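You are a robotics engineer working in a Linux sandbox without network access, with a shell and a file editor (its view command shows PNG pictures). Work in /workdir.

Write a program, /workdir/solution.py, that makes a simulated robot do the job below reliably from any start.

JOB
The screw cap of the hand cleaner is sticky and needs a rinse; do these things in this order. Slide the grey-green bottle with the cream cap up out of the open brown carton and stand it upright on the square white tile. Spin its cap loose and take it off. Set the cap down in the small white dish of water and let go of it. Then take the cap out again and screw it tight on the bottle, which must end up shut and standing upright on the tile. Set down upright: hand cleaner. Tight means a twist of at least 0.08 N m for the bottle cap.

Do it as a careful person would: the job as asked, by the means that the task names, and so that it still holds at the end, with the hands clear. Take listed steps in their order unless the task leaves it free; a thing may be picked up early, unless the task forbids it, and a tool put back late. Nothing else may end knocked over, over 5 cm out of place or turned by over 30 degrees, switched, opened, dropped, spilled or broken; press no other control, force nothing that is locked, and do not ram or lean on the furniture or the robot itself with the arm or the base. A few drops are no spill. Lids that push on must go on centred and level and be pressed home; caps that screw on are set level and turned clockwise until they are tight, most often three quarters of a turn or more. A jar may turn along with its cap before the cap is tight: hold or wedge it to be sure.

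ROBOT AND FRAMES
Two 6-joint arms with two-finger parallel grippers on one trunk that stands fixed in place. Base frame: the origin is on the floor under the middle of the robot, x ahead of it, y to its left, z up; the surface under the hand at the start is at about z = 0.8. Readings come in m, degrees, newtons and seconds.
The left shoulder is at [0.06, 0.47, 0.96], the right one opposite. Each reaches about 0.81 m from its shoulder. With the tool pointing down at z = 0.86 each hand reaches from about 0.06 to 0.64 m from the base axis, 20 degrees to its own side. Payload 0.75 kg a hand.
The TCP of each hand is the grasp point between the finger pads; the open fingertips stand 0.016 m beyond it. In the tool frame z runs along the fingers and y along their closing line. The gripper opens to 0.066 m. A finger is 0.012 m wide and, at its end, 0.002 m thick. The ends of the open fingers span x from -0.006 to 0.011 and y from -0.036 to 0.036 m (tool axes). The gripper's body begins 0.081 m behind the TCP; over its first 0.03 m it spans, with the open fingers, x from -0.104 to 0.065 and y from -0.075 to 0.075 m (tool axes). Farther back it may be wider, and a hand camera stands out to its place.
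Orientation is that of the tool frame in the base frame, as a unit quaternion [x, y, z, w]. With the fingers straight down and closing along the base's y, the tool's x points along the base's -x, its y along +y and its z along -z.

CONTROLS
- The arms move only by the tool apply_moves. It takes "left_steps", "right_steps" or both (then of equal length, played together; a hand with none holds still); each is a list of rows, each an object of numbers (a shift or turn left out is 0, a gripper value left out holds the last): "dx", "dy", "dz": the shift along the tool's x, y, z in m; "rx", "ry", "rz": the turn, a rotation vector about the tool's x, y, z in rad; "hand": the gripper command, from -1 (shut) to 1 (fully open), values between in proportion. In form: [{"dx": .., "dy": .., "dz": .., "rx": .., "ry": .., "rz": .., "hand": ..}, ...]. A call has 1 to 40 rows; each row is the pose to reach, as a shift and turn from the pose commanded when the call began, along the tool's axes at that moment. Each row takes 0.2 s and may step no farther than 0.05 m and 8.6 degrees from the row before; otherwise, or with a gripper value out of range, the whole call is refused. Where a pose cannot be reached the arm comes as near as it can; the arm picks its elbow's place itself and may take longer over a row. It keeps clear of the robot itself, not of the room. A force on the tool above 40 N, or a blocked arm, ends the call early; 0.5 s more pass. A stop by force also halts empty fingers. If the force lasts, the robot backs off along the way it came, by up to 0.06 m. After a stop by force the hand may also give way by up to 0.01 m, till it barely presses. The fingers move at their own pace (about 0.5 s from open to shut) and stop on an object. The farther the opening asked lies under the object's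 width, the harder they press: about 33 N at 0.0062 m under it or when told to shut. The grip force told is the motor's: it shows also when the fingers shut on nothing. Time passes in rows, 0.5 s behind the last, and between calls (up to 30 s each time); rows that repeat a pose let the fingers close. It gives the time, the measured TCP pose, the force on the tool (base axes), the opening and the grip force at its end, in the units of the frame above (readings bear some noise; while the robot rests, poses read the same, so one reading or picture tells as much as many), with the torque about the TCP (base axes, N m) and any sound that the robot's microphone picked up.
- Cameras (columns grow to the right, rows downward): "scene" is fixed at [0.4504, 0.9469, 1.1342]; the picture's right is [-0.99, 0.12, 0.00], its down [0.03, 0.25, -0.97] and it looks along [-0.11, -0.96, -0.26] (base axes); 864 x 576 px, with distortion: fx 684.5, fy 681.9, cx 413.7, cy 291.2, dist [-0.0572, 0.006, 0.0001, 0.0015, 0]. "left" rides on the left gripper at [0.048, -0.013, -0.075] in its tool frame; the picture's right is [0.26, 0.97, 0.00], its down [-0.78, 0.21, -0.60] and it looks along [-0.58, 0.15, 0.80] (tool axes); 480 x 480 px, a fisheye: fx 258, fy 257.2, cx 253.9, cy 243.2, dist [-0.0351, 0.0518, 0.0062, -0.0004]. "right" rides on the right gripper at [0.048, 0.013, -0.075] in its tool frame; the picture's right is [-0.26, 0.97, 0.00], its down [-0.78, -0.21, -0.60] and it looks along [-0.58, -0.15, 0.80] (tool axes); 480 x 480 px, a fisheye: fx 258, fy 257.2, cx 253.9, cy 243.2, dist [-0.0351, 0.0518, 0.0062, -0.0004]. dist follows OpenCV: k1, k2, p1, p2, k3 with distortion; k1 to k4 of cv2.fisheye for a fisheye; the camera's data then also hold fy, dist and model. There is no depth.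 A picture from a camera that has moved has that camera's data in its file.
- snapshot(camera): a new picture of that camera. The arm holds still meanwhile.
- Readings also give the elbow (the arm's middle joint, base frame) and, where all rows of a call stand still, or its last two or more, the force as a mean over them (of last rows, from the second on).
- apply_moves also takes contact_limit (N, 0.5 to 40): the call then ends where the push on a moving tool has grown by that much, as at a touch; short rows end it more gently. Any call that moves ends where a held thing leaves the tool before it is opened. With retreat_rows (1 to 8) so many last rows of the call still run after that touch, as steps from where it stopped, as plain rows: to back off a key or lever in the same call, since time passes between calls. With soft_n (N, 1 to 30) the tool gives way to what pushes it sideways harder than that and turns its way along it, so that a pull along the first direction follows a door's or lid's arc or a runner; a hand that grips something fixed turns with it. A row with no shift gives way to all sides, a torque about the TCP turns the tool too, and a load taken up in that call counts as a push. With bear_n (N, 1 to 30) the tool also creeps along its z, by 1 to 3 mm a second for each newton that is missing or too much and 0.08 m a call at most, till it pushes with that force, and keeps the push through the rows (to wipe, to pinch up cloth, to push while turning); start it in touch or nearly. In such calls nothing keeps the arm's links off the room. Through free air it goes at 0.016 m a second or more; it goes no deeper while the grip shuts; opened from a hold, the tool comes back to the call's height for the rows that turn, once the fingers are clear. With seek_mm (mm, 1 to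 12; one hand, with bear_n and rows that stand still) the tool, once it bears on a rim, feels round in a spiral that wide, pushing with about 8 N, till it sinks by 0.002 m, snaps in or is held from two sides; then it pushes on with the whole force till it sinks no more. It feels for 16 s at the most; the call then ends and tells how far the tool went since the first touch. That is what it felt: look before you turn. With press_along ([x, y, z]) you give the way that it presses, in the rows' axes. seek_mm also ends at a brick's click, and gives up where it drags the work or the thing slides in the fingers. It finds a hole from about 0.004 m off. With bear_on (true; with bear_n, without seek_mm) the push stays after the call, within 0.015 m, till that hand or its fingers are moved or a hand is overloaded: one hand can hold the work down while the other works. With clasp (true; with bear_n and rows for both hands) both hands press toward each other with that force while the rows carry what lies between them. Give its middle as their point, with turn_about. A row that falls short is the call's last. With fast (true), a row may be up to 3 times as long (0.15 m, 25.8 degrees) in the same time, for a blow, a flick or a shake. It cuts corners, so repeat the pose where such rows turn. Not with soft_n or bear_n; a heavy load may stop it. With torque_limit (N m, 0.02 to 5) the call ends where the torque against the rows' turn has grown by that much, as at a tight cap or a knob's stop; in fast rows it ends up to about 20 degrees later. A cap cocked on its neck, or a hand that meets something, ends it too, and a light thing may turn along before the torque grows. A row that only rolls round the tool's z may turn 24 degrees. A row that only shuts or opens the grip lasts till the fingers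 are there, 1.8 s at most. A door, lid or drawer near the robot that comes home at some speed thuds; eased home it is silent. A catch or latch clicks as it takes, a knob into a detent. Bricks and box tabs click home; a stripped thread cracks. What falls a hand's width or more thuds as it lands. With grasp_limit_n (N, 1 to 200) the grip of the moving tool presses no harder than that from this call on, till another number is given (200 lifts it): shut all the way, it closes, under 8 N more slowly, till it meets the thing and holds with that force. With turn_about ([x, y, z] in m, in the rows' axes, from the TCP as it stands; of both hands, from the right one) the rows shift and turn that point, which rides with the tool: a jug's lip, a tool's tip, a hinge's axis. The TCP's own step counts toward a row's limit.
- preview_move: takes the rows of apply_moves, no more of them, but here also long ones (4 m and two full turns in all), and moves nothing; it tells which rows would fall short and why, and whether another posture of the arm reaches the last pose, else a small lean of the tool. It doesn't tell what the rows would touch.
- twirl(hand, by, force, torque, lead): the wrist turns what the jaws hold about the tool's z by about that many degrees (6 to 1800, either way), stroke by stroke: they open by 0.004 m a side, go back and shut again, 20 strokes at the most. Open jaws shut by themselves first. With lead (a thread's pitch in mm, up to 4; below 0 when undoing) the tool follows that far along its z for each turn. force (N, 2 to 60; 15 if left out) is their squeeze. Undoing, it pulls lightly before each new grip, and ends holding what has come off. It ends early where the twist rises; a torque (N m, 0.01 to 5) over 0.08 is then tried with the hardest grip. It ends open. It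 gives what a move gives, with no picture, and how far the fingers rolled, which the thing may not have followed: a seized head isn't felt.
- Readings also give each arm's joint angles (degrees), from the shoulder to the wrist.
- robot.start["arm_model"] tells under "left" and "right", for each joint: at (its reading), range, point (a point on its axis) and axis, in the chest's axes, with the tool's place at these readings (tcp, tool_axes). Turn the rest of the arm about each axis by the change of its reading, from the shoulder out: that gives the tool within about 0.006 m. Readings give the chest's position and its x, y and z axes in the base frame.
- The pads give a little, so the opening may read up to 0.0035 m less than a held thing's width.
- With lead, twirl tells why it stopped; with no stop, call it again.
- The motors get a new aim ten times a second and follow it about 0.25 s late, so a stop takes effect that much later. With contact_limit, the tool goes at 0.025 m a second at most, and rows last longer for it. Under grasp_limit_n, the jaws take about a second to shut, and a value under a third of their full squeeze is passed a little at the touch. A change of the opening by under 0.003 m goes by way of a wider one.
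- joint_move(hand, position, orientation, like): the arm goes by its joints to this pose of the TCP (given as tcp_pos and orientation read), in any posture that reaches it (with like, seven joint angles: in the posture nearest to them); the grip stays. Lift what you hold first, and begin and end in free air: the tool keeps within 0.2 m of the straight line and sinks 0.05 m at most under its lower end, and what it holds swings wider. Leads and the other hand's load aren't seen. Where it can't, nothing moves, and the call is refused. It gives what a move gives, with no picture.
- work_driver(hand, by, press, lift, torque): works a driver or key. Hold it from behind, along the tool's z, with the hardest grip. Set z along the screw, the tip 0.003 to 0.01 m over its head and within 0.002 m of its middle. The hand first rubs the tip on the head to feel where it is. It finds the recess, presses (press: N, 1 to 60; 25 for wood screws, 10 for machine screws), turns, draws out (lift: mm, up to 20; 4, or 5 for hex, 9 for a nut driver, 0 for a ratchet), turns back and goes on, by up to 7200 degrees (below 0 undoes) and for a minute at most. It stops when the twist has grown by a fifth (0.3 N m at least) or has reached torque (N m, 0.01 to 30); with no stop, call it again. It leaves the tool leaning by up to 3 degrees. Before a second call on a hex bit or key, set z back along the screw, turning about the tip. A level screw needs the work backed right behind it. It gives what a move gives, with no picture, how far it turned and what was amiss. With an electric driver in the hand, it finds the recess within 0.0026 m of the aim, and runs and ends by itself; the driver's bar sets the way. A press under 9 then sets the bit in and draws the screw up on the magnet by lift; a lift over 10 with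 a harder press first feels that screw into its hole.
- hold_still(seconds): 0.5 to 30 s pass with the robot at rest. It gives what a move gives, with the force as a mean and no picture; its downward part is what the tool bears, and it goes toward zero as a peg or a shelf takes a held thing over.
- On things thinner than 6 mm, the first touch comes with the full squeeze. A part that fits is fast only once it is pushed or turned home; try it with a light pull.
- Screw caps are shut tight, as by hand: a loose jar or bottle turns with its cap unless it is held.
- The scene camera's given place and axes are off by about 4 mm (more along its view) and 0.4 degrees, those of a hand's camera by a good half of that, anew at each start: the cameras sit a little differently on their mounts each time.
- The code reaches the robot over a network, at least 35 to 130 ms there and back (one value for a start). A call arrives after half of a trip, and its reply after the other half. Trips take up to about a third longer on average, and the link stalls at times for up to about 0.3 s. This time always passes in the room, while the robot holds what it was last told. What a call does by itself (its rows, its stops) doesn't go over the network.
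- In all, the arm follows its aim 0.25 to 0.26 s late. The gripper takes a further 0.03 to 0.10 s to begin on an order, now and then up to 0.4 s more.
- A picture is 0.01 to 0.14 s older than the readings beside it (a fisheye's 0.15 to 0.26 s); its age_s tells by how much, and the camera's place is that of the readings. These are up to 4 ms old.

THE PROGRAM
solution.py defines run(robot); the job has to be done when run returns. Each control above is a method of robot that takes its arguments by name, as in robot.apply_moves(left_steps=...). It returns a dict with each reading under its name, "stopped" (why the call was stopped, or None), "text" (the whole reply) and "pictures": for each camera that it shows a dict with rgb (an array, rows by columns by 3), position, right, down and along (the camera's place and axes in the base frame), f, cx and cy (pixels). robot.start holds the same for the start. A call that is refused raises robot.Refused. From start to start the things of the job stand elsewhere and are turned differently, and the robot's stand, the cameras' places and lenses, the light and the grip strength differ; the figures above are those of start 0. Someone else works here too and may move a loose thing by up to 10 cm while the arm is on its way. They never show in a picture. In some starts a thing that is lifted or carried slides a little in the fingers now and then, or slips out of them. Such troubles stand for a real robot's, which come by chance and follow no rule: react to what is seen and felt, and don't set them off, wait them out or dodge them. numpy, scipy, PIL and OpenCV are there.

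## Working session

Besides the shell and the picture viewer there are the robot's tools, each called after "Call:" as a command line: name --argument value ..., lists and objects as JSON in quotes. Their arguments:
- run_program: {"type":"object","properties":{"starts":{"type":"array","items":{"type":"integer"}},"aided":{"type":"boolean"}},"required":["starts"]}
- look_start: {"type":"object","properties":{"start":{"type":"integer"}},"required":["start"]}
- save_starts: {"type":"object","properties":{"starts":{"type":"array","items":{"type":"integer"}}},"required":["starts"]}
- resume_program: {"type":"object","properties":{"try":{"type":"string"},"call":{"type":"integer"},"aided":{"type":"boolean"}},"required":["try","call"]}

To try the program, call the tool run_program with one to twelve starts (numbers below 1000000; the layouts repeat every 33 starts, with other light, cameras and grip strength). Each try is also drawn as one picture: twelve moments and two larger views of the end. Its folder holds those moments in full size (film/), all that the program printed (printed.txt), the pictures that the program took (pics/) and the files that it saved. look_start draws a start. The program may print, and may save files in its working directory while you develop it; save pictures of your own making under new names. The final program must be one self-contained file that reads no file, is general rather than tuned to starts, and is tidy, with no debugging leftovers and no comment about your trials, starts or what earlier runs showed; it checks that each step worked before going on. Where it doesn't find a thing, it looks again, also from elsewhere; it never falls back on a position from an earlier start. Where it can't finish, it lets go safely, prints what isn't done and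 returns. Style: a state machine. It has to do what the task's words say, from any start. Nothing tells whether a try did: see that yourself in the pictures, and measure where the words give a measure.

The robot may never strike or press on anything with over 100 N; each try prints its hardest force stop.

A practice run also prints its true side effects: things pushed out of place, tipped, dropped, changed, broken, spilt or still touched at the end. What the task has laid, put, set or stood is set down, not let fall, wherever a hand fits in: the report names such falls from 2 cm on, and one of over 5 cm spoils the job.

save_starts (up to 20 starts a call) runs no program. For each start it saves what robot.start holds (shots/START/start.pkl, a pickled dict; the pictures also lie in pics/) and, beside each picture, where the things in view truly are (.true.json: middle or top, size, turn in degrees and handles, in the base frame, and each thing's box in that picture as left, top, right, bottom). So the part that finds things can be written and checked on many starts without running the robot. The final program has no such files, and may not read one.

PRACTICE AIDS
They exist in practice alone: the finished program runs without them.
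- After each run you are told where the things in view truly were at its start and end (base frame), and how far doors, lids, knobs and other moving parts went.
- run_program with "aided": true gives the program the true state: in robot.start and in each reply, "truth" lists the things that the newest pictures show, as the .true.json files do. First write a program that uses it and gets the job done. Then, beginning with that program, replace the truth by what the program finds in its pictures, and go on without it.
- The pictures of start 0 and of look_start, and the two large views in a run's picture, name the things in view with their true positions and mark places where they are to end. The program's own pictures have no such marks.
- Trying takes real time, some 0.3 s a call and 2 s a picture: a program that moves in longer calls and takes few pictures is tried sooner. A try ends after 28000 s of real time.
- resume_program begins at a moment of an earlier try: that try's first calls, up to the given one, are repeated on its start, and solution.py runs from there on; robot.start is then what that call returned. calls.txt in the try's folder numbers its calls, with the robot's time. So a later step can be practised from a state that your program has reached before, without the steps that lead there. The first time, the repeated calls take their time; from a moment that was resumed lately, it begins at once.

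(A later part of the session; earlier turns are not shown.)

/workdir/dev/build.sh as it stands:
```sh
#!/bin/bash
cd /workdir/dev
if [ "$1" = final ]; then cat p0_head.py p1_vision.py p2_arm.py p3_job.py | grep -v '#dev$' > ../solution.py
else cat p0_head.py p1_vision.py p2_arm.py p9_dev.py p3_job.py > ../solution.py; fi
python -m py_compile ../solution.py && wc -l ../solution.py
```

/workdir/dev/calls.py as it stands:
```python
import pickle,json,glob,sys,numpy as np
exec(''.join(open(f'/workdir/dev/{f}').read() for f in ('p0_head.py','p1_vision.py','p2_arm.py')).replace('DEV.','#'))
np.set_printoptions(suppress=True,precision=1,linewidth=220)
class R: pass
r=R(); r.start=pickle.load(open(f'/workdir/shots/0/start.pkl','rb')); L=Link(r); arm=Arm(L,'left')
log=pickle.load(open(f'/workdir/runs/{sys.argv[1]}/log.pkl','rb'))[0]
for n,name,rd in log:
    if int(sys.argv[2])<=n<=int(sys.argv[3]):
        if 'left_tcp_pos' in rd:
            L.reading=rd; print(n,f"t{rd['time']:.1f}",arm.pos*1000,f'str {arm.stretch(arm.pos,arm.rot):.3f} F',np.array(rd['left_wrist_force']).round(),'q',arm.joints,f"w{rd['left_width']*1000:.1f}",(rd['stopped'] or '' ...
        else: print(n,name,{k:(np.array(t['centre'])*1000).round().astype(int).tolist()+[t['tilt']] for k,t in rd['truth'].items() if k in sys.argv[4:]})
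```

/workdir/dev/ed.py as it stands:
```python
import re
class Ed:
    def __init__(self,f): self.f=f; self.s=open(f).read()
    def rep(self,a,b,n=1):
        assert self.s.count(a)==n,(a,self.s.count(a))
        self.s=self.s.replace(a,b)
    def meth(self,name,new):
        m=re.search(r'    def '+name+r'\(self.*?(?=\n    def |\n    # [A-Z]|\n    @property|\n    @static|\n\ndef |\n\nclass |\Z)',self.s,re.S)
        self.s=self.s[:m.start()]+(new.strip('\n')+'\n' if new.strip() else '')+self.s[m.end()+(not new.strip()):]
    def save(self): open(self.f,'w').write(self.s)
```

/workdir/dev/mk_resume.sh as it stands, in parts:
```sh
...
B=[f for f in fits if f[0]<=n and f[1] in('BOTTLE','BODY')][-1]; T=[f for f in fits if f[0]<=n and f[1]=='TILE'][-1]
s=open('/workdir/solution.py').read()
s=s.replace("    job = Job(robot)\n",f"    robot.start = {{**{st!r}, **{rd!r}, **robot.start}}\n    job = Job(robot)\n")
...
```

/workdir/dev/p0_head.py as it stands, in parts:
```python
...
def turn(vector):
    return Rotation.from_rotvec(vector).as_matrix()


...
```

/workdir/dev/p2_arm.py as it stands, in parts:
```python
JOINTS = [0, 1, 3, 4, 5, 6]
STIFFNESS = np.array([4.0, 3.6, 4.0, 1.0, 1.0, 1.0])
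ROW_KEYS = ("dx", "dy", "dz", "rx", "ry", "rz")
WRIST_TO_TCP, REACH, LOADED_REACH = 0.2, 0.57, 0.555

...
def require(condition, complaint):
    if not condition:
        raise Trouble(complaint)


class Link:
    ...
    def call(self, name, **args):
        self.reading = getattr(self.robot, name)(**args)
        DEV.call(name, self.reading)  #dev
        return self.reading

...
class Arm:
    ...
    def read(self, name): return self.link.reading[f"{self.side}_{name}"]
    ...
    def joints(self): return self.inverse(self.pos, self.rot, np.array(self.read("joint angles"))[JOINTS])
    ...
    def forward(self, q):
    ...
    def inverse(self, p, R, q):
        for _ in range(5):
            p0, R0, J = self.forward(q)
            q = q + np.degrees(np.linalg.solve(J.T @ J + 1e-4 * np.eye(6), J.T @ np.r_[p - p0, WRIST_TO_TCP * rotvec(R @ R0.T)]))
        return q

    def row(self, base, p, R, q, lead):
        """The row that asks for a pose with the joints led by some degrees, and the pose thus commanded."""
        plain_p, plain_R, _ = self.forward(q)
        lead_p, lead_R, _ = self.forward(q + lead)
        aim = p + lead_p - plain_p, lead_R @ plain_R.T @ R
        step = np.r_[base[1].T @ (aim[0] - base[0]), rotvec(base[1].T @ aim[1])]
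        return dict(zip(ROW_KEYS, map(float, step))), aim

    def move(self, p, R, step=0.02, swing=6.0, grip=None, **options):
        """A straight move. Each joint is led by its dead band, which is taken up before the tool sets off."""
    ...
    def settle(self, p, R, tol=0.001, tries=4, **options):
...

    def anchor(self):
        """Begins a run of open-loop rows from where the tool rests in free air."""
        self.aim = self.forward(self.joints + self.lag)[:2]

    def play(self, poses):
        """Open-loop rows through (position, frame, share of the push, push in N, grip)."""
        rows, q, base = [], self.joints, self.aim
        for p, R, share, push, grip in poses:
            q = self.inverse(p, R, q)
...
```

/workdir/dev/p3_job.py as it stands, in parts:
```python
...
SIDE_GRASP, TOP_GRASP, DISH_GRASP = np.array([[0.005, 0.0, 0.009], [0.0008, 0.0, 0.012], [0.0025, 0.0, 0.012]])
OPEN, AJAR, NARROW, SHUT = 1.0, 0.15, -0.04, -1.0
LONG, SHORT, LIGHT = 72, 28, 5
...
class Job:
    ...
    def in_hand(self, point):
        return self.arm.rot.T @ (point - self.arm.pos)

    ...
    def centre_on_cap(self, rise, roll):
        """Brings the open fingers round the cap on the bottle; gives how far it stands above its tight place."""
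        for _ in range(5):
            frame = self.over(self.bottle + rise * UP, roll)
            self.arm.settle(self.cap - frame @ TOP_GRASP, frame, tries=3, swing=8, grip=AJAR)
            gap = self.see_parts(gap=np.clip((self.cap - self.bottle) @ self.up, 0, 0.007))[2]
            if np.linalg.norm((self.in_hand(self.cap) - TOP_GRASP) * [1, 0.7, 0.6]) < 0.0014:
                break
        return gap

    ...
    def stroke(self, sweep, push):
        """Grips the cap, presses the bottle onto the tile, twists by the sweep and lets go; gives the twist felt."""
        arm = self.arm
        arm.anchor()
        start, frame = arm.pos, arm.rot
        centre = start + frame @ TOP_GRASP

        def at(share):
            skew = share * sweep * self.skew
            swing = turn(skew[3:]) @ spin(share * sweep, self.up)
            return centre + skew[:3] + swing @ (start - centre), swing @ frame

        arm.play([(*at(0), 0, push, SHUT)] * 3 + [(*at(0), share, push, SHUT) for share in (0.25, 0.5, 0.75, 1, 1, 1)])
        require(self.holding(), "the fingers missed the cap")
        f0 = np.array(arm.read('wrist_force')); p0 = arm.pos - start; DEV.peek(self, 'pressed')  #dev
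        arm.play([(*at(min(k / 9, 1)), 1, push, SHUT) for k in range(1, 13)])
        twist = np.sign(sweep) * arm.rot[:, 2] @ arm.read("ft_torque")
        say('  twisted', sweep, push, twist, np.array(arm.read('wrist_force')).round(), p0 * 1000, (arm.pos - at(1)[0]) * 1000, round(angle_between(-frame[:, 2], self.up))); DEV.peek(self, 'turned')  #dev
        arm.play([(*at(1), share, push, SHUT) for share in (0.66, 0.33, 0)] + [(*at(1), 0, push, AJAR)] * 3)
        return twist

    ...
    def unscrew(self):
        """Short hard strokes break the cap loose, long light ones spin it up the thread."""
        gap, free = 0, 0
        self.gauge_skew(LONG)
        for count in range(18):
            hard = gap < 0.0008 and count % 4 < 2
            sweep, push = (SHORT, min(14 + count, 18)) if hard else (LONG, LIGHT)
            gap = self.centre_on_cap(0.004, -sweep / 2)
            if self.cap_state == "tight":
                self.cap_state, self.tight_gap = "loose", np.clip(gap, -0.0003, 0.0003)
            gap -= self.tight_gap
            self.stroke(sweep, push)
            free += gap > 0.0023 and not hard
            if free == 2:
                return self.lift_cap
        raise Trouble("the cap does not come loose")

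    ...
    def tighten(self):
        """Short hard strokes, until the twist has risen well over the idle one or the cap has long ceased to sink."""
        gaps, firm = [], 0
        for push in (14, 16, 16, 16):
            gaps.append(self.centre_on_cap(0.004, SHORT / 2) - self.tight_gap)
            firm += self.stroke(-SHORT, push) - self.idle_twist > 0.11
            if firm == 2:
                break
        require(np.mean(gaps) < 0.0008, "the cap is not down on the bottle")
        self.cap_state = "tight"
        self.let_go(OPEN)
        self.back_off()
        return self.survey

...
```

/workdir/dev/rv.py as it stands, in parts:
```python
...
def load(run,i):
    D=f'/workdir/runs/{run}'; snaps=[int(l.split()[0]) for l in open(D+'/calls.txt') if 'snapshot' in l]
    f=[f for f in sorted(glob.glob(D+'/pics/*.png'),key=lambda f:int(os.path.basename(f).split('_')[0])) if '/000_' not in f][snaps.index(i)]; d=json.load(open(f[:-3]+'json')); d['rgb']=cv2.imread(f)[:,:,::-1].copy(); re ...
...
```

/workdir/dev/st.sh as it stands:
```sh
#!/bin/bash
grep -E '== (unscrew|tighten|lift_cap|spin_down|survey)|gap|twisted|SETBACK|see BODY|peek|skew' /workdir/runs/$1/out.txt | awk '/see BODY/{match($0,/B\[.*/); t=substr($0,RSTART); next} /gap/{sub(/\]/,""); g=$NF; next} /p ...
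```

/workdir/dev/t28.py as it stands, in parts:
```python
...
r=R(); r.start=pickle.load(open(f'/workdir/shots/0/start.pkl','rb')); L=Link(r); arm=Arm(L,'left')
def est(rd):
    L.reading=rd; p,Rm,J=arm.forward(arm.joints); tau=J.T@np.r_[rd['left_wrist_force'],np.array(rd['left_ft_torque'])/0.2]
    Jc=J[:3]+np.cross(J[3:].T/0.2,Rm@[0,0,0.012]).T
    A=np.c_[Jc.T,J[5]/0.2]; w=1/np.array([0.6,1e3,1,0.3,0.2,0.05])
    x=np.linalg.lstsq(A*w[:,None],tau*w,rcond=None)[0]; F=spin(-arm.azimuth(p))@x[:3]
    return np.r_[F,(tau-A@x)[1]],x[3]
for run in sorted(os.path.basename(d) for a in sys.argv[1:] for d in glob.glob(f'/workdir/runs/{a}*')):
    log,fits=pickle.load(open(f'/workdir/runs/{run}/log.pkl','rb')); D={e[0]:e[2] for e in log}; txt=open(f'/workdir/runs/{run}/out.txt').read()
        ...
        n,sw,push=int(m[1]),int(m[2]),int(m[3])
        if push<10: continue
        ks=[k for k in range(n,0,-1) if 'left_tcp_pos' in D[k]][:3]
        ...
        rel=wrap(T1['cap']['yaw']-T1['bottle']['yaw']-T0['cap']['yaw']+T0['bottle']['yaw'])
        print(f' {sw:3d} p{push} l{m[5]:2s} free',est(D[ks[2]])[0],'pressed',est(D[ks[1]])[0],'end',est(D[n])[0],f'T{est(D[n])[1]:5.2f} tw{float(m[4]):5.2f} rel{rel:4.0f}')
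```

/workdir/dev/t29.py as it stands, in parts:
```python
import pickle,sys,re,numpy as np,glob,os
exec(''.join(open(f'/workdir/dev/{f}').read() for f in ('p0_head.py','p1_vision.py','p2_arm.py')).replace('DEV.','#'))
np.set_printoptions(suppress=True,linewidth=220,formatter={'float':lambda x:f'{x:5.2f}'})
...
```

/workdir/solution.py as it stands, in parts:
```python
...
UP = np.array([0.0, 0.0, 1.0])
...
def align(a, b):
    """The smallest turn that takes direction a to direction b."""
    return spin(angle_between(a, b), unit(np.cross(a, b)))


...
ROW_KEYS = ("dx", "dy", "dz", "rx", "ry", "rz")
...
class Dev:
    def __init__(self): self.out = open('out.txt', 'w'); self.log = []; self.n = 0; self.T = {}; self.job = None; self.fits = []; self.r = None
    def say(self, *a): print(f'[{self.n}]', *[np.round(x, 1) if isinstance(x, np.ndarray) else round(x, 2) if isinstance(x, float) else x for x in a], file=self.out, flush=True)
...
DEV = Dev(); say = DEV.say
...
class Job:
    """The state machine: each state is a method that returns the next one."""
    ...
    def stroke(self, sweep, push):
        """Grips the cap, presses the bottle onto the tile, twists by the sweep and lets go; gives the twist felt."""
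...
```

View /workdir/v/a.png

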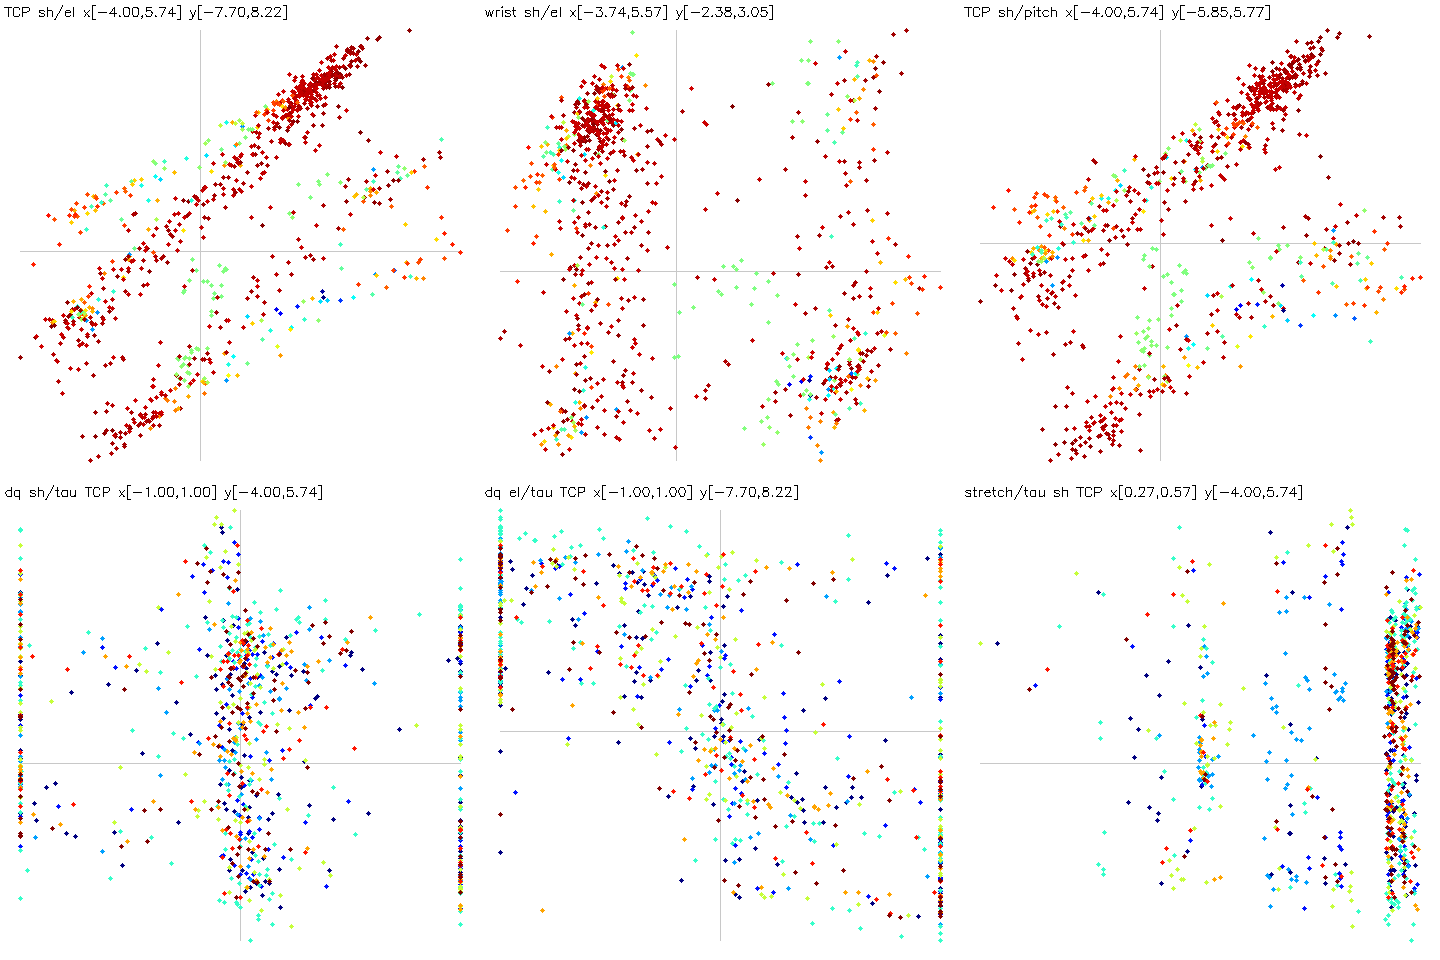

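```bash
cd /workdir/dev; python - <<'EOF'
s=open('t28.py').read()
a=s.index('def est'); b=s.index('for run in')
s=s[:a]+'''def est(rd):
    L.reading=rd; p,Rm,J=arm.forward(arm.joints); F=np.array(rd['left_wrist_force'])
    Jw=J[:3]+np.cross(J[3:].T/0.2,-0.2*Rm[:,2]).T
    return np.r_[((Jw.T@F)/J[2])[1:3],np.linalg.norm(F)],J[2,1:3]
'''+s[b:]
s=s.replace("f'T{est(D[n])[1]:5.2f} tw","f'lev{-est(D[n])[1]*10} tw")
open('t30.py','w').write(s)
EOF
python t30.py 018_start{21,4,10,8} 019 017_start1 2>&1 | head -50
```

```text
/workdir/dev/t30.py:10: RuntimeWarning: divide by zero encountered in divide
  return np.r_[((Jw.T@F)/J[2])[1:3],np.linalg.norm(F)],J[2,1:3]
017_start1
017_start10
017_start13
017_start14
017_start19
018_start10
  28 p14 l12 free [ -7.2   0.9  21.9] pressed [ 19.6  12.8  22.4] end [ 17.8  11.7  20.2] lev[  5.7   3.4] tw 0.16 rel  17
  28 p15 l11 free [  2.0   4.1   7.7] pressed [ 20.9  27.6  37.2] end [ 20.3  19.2  21.7] lev[  5.7   3.4] tw 0.07 rel  28
 -28 p14 l3  free [ -7.1   3.9  27.7] pressed [ 20.6  14.2  21.9] end [ 23.2  21.3  22.7] lev[  5.4   3.1] tw 0.18 rel   0
 -28 p16 l2  free [ -7.7   3.3  28.1] pressed [ 24.9  26.7  27.8] end [ 24.1  16.9  25.2] lev[  5.3   3.1] tw 0.18 rel   0
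018_start21
  28 p14 l20 free [ -6.3   1.0  20.8] pressed [ 18.0  19.1  23.6] end [ 19.3  10.9  25.6] lev[  5.9   3.6] tw 0.06 rel   1
  28 p14 l19 free [ -3.9  -3.6   4.3] pressed [ 18.3  10.7  23.6] end [ 17.6  10.2  22.8] lev[  5.9   3.6] tw 0.03 rel  23
  28 p15 l19 free [  3.2  -5.9  27.6] pressed [ 18.2  22.9  31.5] end [ 21.0  11.6  28.3] lev[  5.9   3.5] tw 0.03 rel  10
 -28 p14 l15 free [  2.5  -5.6  23.6] pressed [ 15.1  18.5  23.9] end [ 16.1  14.2  16.7] lev[  5.8   3.4] tw 0.18 rel   1
 -28 p14 l13 free [ -7.1   0.0  18.7] pressed [ 19.4  27.0  37.4] end [ 19.4  10.8  24.8] lev[  5.7   3.4] tw 0.18 rel  -1
 -28 p16 l12 free [  2.3  -6.7  25.6] pressed [ 17.8  21.6  26.5] end [ 19.3  13.8  20.6] lev[  5.6   3.3] tw 0.13 rel   0
 -28 p16 l11 free [  2.8  -4.5  20.5] pressed [ 19.3  22.5  26.9] end [ 18.9  13.9  19.8] lev[  5.6   3.3] tw 0.18 rel   0
 -28 p16 l11 free [  2.7  -1.7  11.9] pressed [ 16.2  20.4  25.5] end [ 21.3  25.3  29.8] lev[  5.6   3.3] tw 0.03 rel   1
018_start4
  28 p14 l14 free [ -5.5   3.5  25.2] pressed [ 18.0  24.2  34.1] end [ 22.5  14.5  26.2] lev[  5.8   3.4] tw 0.09 rel   3
  28 p15 l13 free [ -6.7   3.4  28.5] pressed [ 19.6  23.0  28.6] end [ 23.9  17.9  25.2] lev[  5.7   3.4] tw 0.00 rel   4
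  28 p18 l11 free [ -6.2  -7.1   8.7] pressed [ 21.9  26.3  32.8] end [ 25.9  27.9  32.0] lev[  5.7   3.3] tw 0.10 rel  13
 -28 p14 l11 free [  0.6  -4.8  15.5] pressed [ 15.7  18.2  22.1] end [ 16.5  11.3  18.2] lev[  5.6   3.4] tw 0.23 rel   0
 -28 p16 l10 free [  2.2  -1.9  11.1] pressed [ 20.4  25.6  32.3] end [ 19.9  13.6  21.8] lev[  5.6   3.3] tw 0.20 rel   0
018_start8
  28 p14 l3  free [ -4.7  -1.4   8.5] pressed [ 19.8  17.2  19.1] end [ 19.9  18.0  19.2] lev[  5.4   3.1] tw 0.19 rel   0
  28 p15 l2  free [  1.3  -4.2  14.8] pressed [ 21.8  29.2  34.9] end [ 20.9  25.3  27.7] lev[  5.4   3.1] tw 0.09 rel  28
  28 p18 l2  free [  2.7  -3.0  15.1] pressed [ 22.1  25.6  27.4] end [ 23.6  22.8  23.2] lev[  5.4   3.0] tw 0.17 rel   4
 -28 p14 l1  free [  2.4   6.1  11.0] pressed [ 18.0  13.8  17.7] end [ 18.5  25.3  29.5] lev[  5.3   3.0] tw 0.24 rel  -4
 -28 p16 l0  free [ -3.5   5.7  22.0] pressed [ 19.8  13.6  20.8] end [ 21.6  21.4  21.5] lev[  5.2   3.0] tw 0.22 rel  -1
019_start21
  28 p14 l21 free [  1.4   5.4  13.7] pressed [ 16.0  21.7  32.4] end [ 18.6   9.5  26.6] lev[  5.9   3.6] tw 0.08 rel   1
  28 p15 l20 free [  0.2  -6.4  20.6] pressed [ 15.4  16.7  21.0] end [ 17.0   8.9  23.6] lev[  5.9   3.6] tw 0.07 rel  11
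```

```bash
cd /workdir/dev; python - <<'EOF'
from ed import Ed
a=Ed('p2_arm.py')
a.rep('STIFFNESS = np.array([4.0, 3.6, 4.0, 1.0, 1.0, 1.0])','STIFFNESS = np.array([4.0, 3.3, 6.0, 1.0, 1.0, 1.0])')
a.meth('anchor','''
    def anchor(self):
        """Begins a run of open-loop rows. The force read in free air shows how shoulder and elbow are preloaded."""
        q = self.joints
        _, R, J = self.forward(q)
        self.aim = self.forward(q + self.lag)[:2]
        self.preload = self.read("wrist_force") @ (np.cross(J[3:].T, R[:, 2]).T - J[:3]) * [0, 1, 1, 0, 0, 0]
''')
a.meth('play','''
    def play(self, poses, push):
        """Open-loop rows through (position, frame, share of the downward push, grip)."""
        rows, q, base = [], self.joints, self.aim
        for p, R, share, grip in poses:
            q = self.inverse(p, R, q)
            torques = -self.forward(q)[2][2] * (push * np.array([0, 1, 1.3, 1, 1, 0]) + [0, 2.5, 0, 0, 0, 0])
            row, self.aim = self.row(base, p, R, q, self.lag + share * (torques - self.preload) / STIFFNESS)
            rows.append({**row, "hand": float(grip)})
        require(not self.link.call("apply_moves", **{f"{self.side}_steps": rows})["stopped"], "the arm was stopped")
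''')
a.save()
e=Ed('p3_job.py')
e.rep('arm.play([(*at(0), 0, push, SHUT)] * 3 + [(*at(0), share, push, SHUT) for share in (0.25, 0.5, 0.75, 1, 1, 1)])','arm.play([(*at(0), share, SHUT) for share in (0, 0, 0, 0.25, 0.5, 0.75, 1, 1, 1)], push)')
e.rep('arm.play([(*at(min(k / 9, 1)), 1, push, SHUT) for k in range(1, 13)])','arm.play([(*at(min(k / 9, 1)), 1, SHUT) for k in range(1, 13)], push)')
e.rep('arm.play([(*at(1), share, push, SHUT) for share in (0.66, 0.33, 0)] + [(*at(1), 0, push, AJAR)] * 3)','arm.play([(*at(1), share, SHUT) for share in (0.66, 0.33, 0)] + [(*at(1), 0, AJAR)] * 3, push)')
e.rep('(SHORT, min(14 + count, 18))','(SHORT, min(22 + count, 26))')
e.rep('for push in (14, 16, 16, 16):','for push in (16, 18, 20, 20):')
e.save()
EOF
./mk_resume.sh 018_start21 42 "job.lift_cap = job.spin_down; job.survey = None; job.recover = None; state = job.unscrew"
```

```text
(no output)
```

Call:
resume_program --try "018_start21" --call 42 --aided true

```text
start 21: the program ran to its end; ended at 122 s after 37 calls; force stops 1, the hardest at 40 N; side effects: cleaner bottle is still touched; cleaner bottle/cap is still touched; picture: runs/020_start21/film.png
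truly, at the start (base frame, m): hand cleaner bottle middle [0.545, -0.062, 0.869], turned 66.0 degrees; baking tile top [0.576, 0.106, 0.805], turned 176.0 degrees; bottle cap middle [0.545, -0.062, 0.936], turned 66.0 degrees; mixing dish top [0.407, 0.275, 0.804], turned 93.0 degrees; mixing dish middle [0.407, 0.275, 0.813], turned 93.0 degrees; baking tile middle [0.576, 0.106, 0.803], turned 176.0 degrees; open carton middle [0.55, -0.07, 0.842], turned 90.0 degrees
truly, at the end (base frame, m): hand cleaner bottle middle [0.558, 0.132, 0.871], turned 101.0 degrees; baking tile top [0.576, 0.106, 0.805], turned 176.0 degrees; bottle cap middle [0.558, 0.132, 0.938], turned 102.0 degrees; mixing dish top [0.407, 0.275, 0.804], turned 93.0 degrees; baking tile middle [0.576, 0.106, 0.803], turned 176.0 degrees; open carton middle [0.55, -0.07, 0.842], turned 90.0 degrees; mixing dish middle [0.407, 0.275, 0.813], turned 93.0 degrees; marbled clay charm middle [0.699, 0.43, 0.96], turned 180.0 degrees; second left small parts cabinet drawer middle [0.7, 0.43, 0.975], slid to 0.0 (shut 0.0, open 0.125); third left small parts cabinet drawer middle [0.7, 0.43, 0.902], slid to 0.0 (shut 0.0, open 0.125); marbled clay charm middle [0.699, 0.43, 0.887], turned 140.0 degrees; clear plastic box middle [0.861, 0.056, 0.818], turned 64.0 degrees; top left small parts cabinet drawer middle [0.7, 0.43, 1.048], slid to 0.0 (shut 0.0, open 0.125); clay block middle [0.872, 0.201, 0.808], turned 65.0 degrees; silver mica jar middle [0.881, 0.033, 0.819], turned -17.0 degrees; silver mica jar lid middle [0.877, 0.021, 0.819], turned -17.0 degrees
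truly, parts that move: second left small parts cabinet drawer slides from 0 (shut) to 125 (open) mm: 0 at the start, 0 to 0 on the way, 0 at the end; third left small parts cabinet drawer slides from 0 (shut) to 125 (open) mm: 0 at the start, 0 to 0 on the way, 0 at the end; top left small parts cabinet drawer slides from 0 (shut) to 125 (open) mm: 0 at the start, 0 to 0 on the way, 0 at the end
Setback: the arm was stopped.
Not done: rinsing the cap, shutting the bottle.
```

```bash
cd /workdir/dev; r=$(ls -t ../runs | head -1); ./st.sh $r; sed -i 's/if push<10: continue/if push<int(os.environ.get("P",10)): continue/' t30.py; P=0 python t30.py $r 2>&1 | grep free | cut -c1-110
```

```text
[0] == unscrew left 79.5
[18] skew [1.8 -0.9 4.7] [-0.6 0.3 0. ]
[35] SETBACK the arm was stopped 
```

```bash
cd /workdir/dev; python calls.py 020_start21 1 37 cap bottle | cut -c1-170; grep -E 'see CAP |!!' ../runs/020_start21/out.txt | cut -c1-130
```

```text
1 t81.9 [548.7 129.5 943.3] str 0.551 F [ 7. -8. 12.] q [ 41.8  37.7  60.3 -23.5  63.9  49.4] w37.7 
2 t83.3 [547.8 130.9 943.9] str 0.552 F [-15.  12.   2.] q [ 41.8  37.9  59.7 -23.3  65.1  49.3] w38.1 
3 t84.6 [548.  131.4 943.9] str 0.552 F [-18.  12.   2.] q [ 41.7  37.9  59.8 -23.3  65.1  49.4] w38.1 
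4 snap left {'bottle': [555, 133, 871, 1], 'cap': [555, 134, 938, 1]}
5 t86.3 [550.7 133.8 945.2] str 0.555 F [-20.  15.  -2.] q [ 41.2  38.4  58.5 -22.7  66.1  48.6] w37.7 
6 t88.1 [552.7 133.  944.7] str 0.553 F [ 18. -19.   3.] q [ 40.9  37.9  59.5 -22.2  64.3  48.2] w37.7 
7 t89.4 [553.2 133.9 949.7] str 0.555 F [-8.  6. -9.] q [ 41.   37.9  58.6 -22.4  65.4  48.7] w37.7 
8 snap left {'bottle': [556, 132, 871, 0], 'cap': [556, 132, 938, 0]}
9 t91.2 [555.2 131.3 952.5] str 0.555 F [ 15. -13.   3.] q [ 41.3  37.9  58.5 -23.5  64.7  49.1] w37.7 
10 t92.5 [553.8 129.1 951.4] str 0.555 F [ 17. -14.   4.] q [ 41.6  38.   58.6 -23.8  64.6  49.7] w37.7 
11 t93.9 [553.7 129.  949.1] str 0.554 F [ 16. -16.   4.] q [ 41.4  37.9  59.  -23.1  64.   49.1] w37.7 
12 snap left {'bottle': [556, 132, 871, 0], 'cap': [556, 132, 938, 0]}
13 t97.0 [556.3 136.5 939.2] str 0.551 F [-14.   7.  -0.] q [ 28.4  37.8  60.2  18.8  62.6 -48. ] w37.7 
14 t98.7 [556.7 136.  942.1] str 0.552 F [ 5. -4. -5.] q [ 28.4  37.8  59.9  18.9  62.8 -48.1] w37.7 
15 t100.1 [556.5 133.6 950.6] str 0.552 F [ 4. -2. -5.] q [ 28.7  37.   59.7  18.6  62.7 -48. ] w37.7 
16 snap left {'bottle': [558, 133, 871, 0], 'cap': [558, 133, 938, 0]}
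17 t101.8 [555.4 134.9 945.8] str 0.551 F [ 4. -2. -5.] q [ 29.4  36.9  60.4  16.1  62.1 -46.5] w37.7 
18 snap left {'bottle': [558, 133, 871, 0], 'cap': [558, 133, 938, 0]}
19 t104.0 [552.7 131.5 944.1] str 0.562 F [-23.  16.  -7.] q [ 33.9  39.1  55.    2.1  67.4 -15.7] w37.7 
20 t105.4 [554.3 131.5 945.1] str 0.563 F [-23.  15.  -5.] q [ 33.7  39.4  54.4   2.2  67.6 -15.5] w37.7 
21 t106.8 [554.3 132.8 945.2] str 0.563 F [-19.  12.  -5.] q [ 33.7  39.4  54.3   2.1  67.9 -15.4] w37.7 
22 snap left {'bottle': [558, 133, 871, 0], 'cap': [558, 133, 938, 0]}
23 t108.4 [556.7 132.4 948.2] str 0.564 F [-2.  1.  4.] q [ 33.3  39.3  54.    2.9  67.6 -15.8] w37.7 
24 t109.9 [557.1 132.6 947.9] str 0.564 F [-6.  3.  2.] q [ 33.3  39.4  54.    3.   67.6 -15.9] w37.7 
25 t111.3 [556.7 135.2 946.8] str 0.564 F [1. 0. 3.] q [ 33.1  39.5  53.9   2.8  68.3 -16.5] w37.7 
26 snap left {'bottle': [558, 133, 871, 0], 'cap': [558, 133, 938, 0]}
27 t113.0 [555.6 134.5 945.5] str 0.564 F [ 9. -4.  7.] q [ 33.2  39.5  54.    3.1  68.3 -16.6] w37.7 
28 t114.3 [554.7 132.9 945.4] str 0.564 F [-14.   8.  -3.] q [ 33.3  39.5  54.    3.1  68.2 -15.9] w37.7 
29 t115.7 [555.6 134.9 946.2] str 0.564 F [-8.  4.  0.] q [ 33.2  39.6  53.8   2.9  68.6 -15.8] w37.7 
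30 snap left {'bottle': [558, 133, 871, 0], 'cap': [558, 133, 938, 0]}
31 t117.4 [556.1 133.7 946.4] str 0.564 F [-6.  5. -0.] q [ 33.3  39.6  53.8   2.8  68.2 -16. ] w37.7 
32 snap left {'bottle': [558, 133, 871, 0], 'cap': [558, 133, 938, 0]}
33 t120.3 [555.3 133.1 943.8] str 0.565 F [-6.  4. 23.] q [ 33.4  40.   53.3   2.8  68.8 -16.1] w24.1 
34 snap scene {'bottle': [557, 132, 871, 0], 'cap': [557, 132, 938, 0]}
35 t121.7 [555.4 132.9 944.1] str 0.564 F [ 9. -6.  6.] q [34.3 39.8 53.8 -0.3 68.2 -7.8] w24.1 stopped in row 5 (left hand): the force on the tool passed i
36 snap scene {'bottle': [558, 132, 871, 0], 'cap': [558, 132, 938, 0]}
37 snap left {'bottle': [558, 132, 871, 0], 'cap': [558, 132, 938, 0]}
[4]   see CAP 0.68 [557 132 939] tilt [ 1.8 -0.7] hand [-5.5 -0.2  8.4] B[555 133 871] y99 t1 C[555 134 938] y99 t1
[8]   see CAP 0.72 [559 130 938] tilt [ 2.4 -0.9] hand [ 0.7 -4.2 12.3] B[556 132 871] y101 t0 C[556 132 938] y101 t0
[12]   see CAP 0.73 [558 130 939] tilt [ 2.4 -0.8] hand [ 0.8  0.7 11.2] B[556 132 871] y101 t0 C[556 132 938] y101 t0
[16]   see CAP 0.74 [557 131 934] tilt [ 2.8 -1.3] hand [ 5.5 -1.  16. ] B[558 133 871] y96 t0 C[558 133 938] y96 t0
[18]   see CAP 0.69 [557 131 934] tilt [ 3.  -1.2] hand [ 1.4 -0.6 12.4] B[558 133 871] y96 t0 C[558 133 938] y96 t0
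[22]   see CAP 0.76 [559 131 935] tilt [ 2.8 -0.7] hand [-0.8  1.8 10.7] B[558 133 871] y96 t0 C[558 133 938] y96 t0
[26]   see CAP 0.76 [558 132 935] tilt [ 2.9 -0.6] hand [ 0.1 -1.8 12.2] B[558 133 871] y96 t0 C[558 133 938] y96 t0
[30]   see CAP 0.76 [558 131 935] tilt [ 2.9 -0.6] hand [-0.8 -0.8 11.8] B[558 133 871] y96 t0 C[558 133 938] y96 t0
[32]   see CAP 0.77 [558 131 935] tilt [ 2.9 -0.7] hand [ 0.4 -0.3 11.4] B[558 133 871] y96 t0 C[558 133 938] y96 t0
[35]   !! stopped in row 5 (left hand): the force on the tool passed its limit at 40 N (the readings are from after the stop); the
```

```bash
cd /workdir/dev; python - <<'EOF'
from ed import Ed
a=Ed('p2_arm.py')
a.meth('trim','''
    def spare_shoulder(self, p, R, q, angle):
        """The shift and tilt of a pose (reached by joints q) that let the sticky shoulder stay at this angle."""
        J = self.forward(q)[2]
        weighted, step = J * np.array([1, 1, 1, 0.05, 0.05, 1])[:, None], np.radians(angle - q[1])
        others = np.linalg.lstsq(weighted * [1, 0, 1, 1, 1, 1], -weighted[:, 1] * step, rcond=None)[0]
        change = J @ others + J[:, 1] * step
        return change[:3], change[3:] / WRIST_TO_TCP

    def trim(self, p, R, **options):
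        """A small correction that leaves out the shoulder where a slight tilt can stand in for it."""
        shift, tilt = self.spare_shoulder(self.inverse(p, R, self.joints), self.joints[1])
        if np.linalg.norm(tilt) < SLIGHT_TILT:
            p, R = p + shift, turn(tilt) @ R
        self.move(p, R, **options)
''')
a.rep('def spare_shoulder(self, p, R, q, angle):','def spare_shoulder(self, q, angle):')
a.rep('The shift and tilt of a pose (reached by joints q) that','The shift and tilt of the pose at joints q that')
a.rep('WRIST_TO_TCP, REACH, LOADED_REACH = 0.2, 0.57, 0.555','WRIST_TO_TCP, REACH, LOADED_REACH, SLIGHT_TILT = 0.2, 0.57, 0.555, np.radians(1)')
a.rep('''            q = self.inverse(p, R, q)
            torques''','''            q = self.inverse(p, R, q)
            shift, tilt = self.spare_shoulder(q, shoulder)
            part = SLIGHT_TILT / max(np.linalg.norm(tilt), SLIGHT_TILT)
            p, R = p + part * shift, turn(part * tilt) @ R
            torques''')
a.rep('''        rows, q, base = [], self.joints, self.aim
''','''        rows, q, base = [], self.joints, self.aim
''')
a.rep('self.spare_shoulder(q, shoulder)','self.spare_shoulder(q, self.anchored[1])')
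a.rep('''        q = self.joints
        _, R, J = self.forward(q)
        self.aim''','''        self.anchored = q = self.joints
        _, R, J = self.forward(q)
        self.aim''')
a.save()
e=Ed('p3_job.py')
e.rep('OPEN, AJAR, NARROW, SHUT = 1.0, 0.15, -0.04, -1.0','OPEN, AJAR, NARROW, SHUT = 1.0, 0.6, -0.04, -1.0')
e.rep('''self.arm.settle(self.cap - frame @ TOP_GRASP, frame, tries=3, swing=8, grip=AJAR)''','''self.arm.settle(self.cap - frame @ TOP_GRASP, frame, tol=0.0013, tries=3, swing=8, grip=AJAR)''')
e.rep('''(self.in_hand(self.cap) - TOP_GRASP) * [1, 0.7, 0.6]) < 0.0014:
                break
        return gap''','''(self.in_hand(self.cap) - TOP_GRASP) * [0.9, 1, 1]) < 0.0022:
                break
        return gap''')
e.rep('''        start, frame = arm.pos, arm.rot
        centre = start + frame @ TOP_GRASP
''','''        centre, frame = self.cap, arm.rot
        start = centre - frame @ (self.in_hand(centre) * [1, 0, 1])
''')
e.rep('(0, 0, 0, 0.25, 0.5, 0.75, 1, 1, 1)','(0, 0, 0, 0, 0.25, 0.5, 0.75, 1, 1, 1)')
e.save()
EOF
./mk_resume.sh 018_start21 42 "job.lift_cap = job.spin_down; job.survey = None; job.recover = None; state = job.unscrew"
```

```text
(no output)
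```

Call:
resume_program --try "018_start21" --call 42 --aided true

```text
start 21: the program ran to its end; ended at 110 s after 26 calls; force stops 1, the hardest at 40 N; side effects: cleaner bottle is still touched; cleaner bottle/cap is still touched; picture: runs/021_start21/film.png
truly, at the start (base frame, m): hand cleaner bottle middle [0.545, -0.062, 0.869], turned 66.0 degrees; baking tile top [0.576, 0.106, 0.805], turned 176.0 degrees; bottle cap middle [0.545, -0.062, 0.936], turned 66.0 degrees; mixing dish top [0.407, 0.275, 0.804], turned 93.0 degrees; mixing dish middle [0.407, 0.275, 0.813], turned 93.0 degrees; baking tile middle [0.576, 0.106, 0.803], turned 176.0 degrees; open carton middle [0.55, -0.07, 0.842], turned 90.0 degrees
truly, at the end (base frame, m): hand cleaner bottle middle [0.553, 0.137, 0.871], turned 101.0 degrees; baking tile top [0.576, 0.106, 0.805], turned 176.0 degrees; bottle cap middle [0.553, 0.137, 0.938], turned 101.0 degrees; mixing dish top [0.407, 0.275, 0.804], turned 93.0 degrees; baking tile middle [0.576, 0.106, 0.803], turned 176.0 degrees; open carton middle [0.55, -0.07, 0.842], turned 90.0 degrees; mixing dish middle [0.407, 0.275, 0.813], turned 93.0 degrees; marbled clay charm middle [0.699, 0.43, 0.96], turned 180.0 degrees; second left small parts cabinet drawer middle [0.7, 0.43, 0.975], slid to 0.0 (shut 0.0, open 0.125); third left small parts cabinet drawer middle [0.7, 0.43, 0.902], slid to 0.0 (shut 0.0, open 0.125); marbled clay charm middle [0.699, 0.43, 0.887], turned 140.0 degrees; top left small parts cabinet drawer middle [0.7, 0.43, 1.048], slid to 0.0 (shut 0.0, open 0.125); clear plastic box middle [0.861, 0.056, 0.818], turned 64.0 degrees; clay block middle [0.872, 0.201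, 0.808], turned 65.0 degrees; silver mica jar middle [0.881, 0.033, 0.819], turned -17.0 degrees; silver mica jar lid middle [0.877, 0.021, 0.819], turned -17.0 degrees
truly, parts that move: second left small parts cabinet drawer slides from 0 (shut) to 125 (open) mm: 0 at the start, 0 to 0 on the way, 0 at the end; third left small parts cabinet drawer slides from 0 (shut) to 125 (open) mm: 0 at the start, 0 to 0 on the way, 0 at the end; top left small parts cabinet drawer slides from 0 (shut) to 125 (open) mm: 0 at the start, 0 to 0 on the way, 0 at the end
Setback: the arm was stopped.
Not done: rinsing the cap, shutting the bottle.
```

```bash
cd /workdir/dev; r=$(ls -t ../runs | head -1); ./st.sh $r; P=0 python t30.py $r 2>&1 | grep free | cut -c1-100
```

```text
[0] == unscrew left 79.5
[14] skew [3.5 0.1 4.4] [-0.3 0.3 0. ]
[24] SETBACK the arm was stopped 
```

```bash
cd /workdir/dev; python calls.py 021_start21 15 26 cap bottle | cut -c1-170; grep -E 'see CAP |!!' ../runs/021_start21/out.txt | cut -c1-130 | tail -3
cat > t31.py <<'EOF'
# commanded joints through a stroke, from a logged reading
import pickle,sys,numpy as np
src=open('/workdir/solution.py').read().replace("open('out.txt', 'w')","open('/dev/null','w')"); exec(src)
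np.set_printoptions(suppress=True,linewidth=220,formatter={'float':lambda x:f'{x:6.2f}'})
log,fits=pickle.load(open('/workdir/runs/021_start21/log.pkl','rb')); D={e[0]:e[2] for e in log}
class R:
    class Refused(Exception): pass
    def apply_moves(s,left_steps):
        base=s.base
        for row in left_steps:
            v=np.array([row[k] for k in ROW_KEYS]); p,Rm=base[0]+base[1]@v[:3],base[1]@turn(v[3:]); print(job.arm.inverse(p,Rm,job.arm.joints)-job.arm.joints)
        s.base=p,Rm; print(); return rd
r=R(); r.start=pickle.load(open(f'/workdir/shots/0/start.pkl','rb')); job=Job(r); rd={**D[20],'left_width':0.024}; job.link.reading=rd; DEV.PEEK=False
F=[f for f in fits if f[0]==21]; job.cap=F[1][5]; job.level=align(UP,F[0][6][:,2]); job.skew=np.r_[np.array([3.5,.1,4.4])/72000,np.radians([-.3,.3,0])/72]
r.base=job.arm.pos,job.arm.rot; job.stroke(28,22); print(job.arm.preload)
EOF
python t31.py | head -28
```

```text
15 t99.4 [548.4 133.7 938.2] str 0.562 F [-24.  16.  -4.] q [ 33.9  39.5  55.1   2.1  68.7 -15.8] w52.4 
16 t100.8 [549.3 134.3 944. ] str 0.564 F [-24.  14.  -5.] q [ 33.8  39.6  53.8   2.2  70.  -15.7] w52.7 
17 t102.1 [551.2 134.6 946.4] str 0.565 F [-24.  16.  -6.] q [ 33.8  39.7  53.3   1.8  70.1 -15.4] w52.7 
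18 snap left {'bottle': [555, 134, 871, 0], 'cap': [555, 134, 938, 0]}
19 t104.2 [554.1 133.4 946.4] str 0.563 F [ 26. -18.   4.] q [ 33.5  39.2  54.5   2.6  67.9 -15.7] w52.7 
20 t105.5 [553.4 134.8 946.6] str 0.563 F [ 6. -5. -6.] q [ 33.4  39.1  54.5   2.7  68.3 -15.6] w52.7 
21 snap left {'bottle': [555, 134, 871, 0], 'cap': [555, 134, 938, 0]}
22 t108.6 [551.3 137.8 943.7] str 0.562 F [-5.  5. 22.] q [ 33.2  39.2  54.8   2.7  69.1 -16.2] w24.1 
23 snap scene {'bottle': [553, 136, 871, 0], 'cap': [553, 136, 938, 0]}
24 t110.1 [551.4 137.6 944.2] str 0.563 F [ 8. -6.  5.] q [34.4 39.2 54.6 -0.9 69.2 -6.2] w24.1 stopped in row 5 (left hand): the force on the tool passed i
25 snap scene {'bottle': [553, 137, 871, 0], 'cap': [553, 137, 938, 0]}
26 snap left {'bottle': [553, 137, 871, 0], 'cap': [553, 137, 938, 0]}
[18]   see CAP 0.77 [556 132 936] tilt [ 2.7 -0.7] hand [-1.2  1.3 11.5] B[555 134 871] y93 t0 C[555 134 938] y93 t0
[21]   see CAP 0.76 [555 133 935] tilt [ 2.8 -0.7] hand [ 1.4 -0.6 11.5] B[555 134 871] y93 t0 C[555 134 938] y93 t0
[24]   !! stopped in row 5 (left hand): the force on the tool passed its limit at 40 N (the readings are from after the stop); the
[  0.06   0.00  -0.01  -0.02   0.05   0.07]
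[  0.06   0.00  -0.01  -0.02   0.05   0.07]
[  0.06   0.00  -0.01  -0.02   0.05   0.07]
[  0.06   0.00  -0.01  -0.02   0.05   0.07]
[  0.06   1.46   0.49  -0.07   0.39   0.07]
[  0.06   2.91   0.99  -0.12   0.73   0.07]
[  0.06   4.37   1.49  -0.16   1.07   0.07]
[  0.06   5.82   1.99  -0.21   1.41   0.07]
[  0.06   5.82   1.99  -0.21   1.41   0.07]
[  0.06   5.82   1.99  -0.21   1.41   0.07]

[  0.44   5.82   1.95  -1.34   1.44   3.82]
[  0.83   5.82   1.92  -2.47   1.46   7.57]
[  1.22   5.82   1.90  -3.63   1.46  11.34]
[  1.61   5.82   1.90  -4.79   1.45  15.10]
[  2.00   5.82   1.90  -5.95   1.43  18.87]
[  2.39   5.82   1.92  -7.11   1.39  22.64]
[  2.78   5.83   1.94  -8.26   1.34  26.42]
[  3.17   5.83   1.97  -9.40   1.29  30.20]
[  3.54   5.84   2.00 -10.52   1.23  33.99]
[  3.54   5.84   2.00 -10.52   1.23  33.99]
[  3.54   5.84   2.00 -10.52   1.23  33.99]
[  3.54   5.84   2.00 -10.52   1.23  33.99]

[  3.54   3.86   1.33 -10.73   0.77  33.99]
[  3.54   1.93   0.69 -10.92   0.33  33.99]
[  3.54   0.00   0.04 -11.12  -0.12  33.99]
[  3.54   0.00   0.04 -11.12  -0.12  33.99]
```

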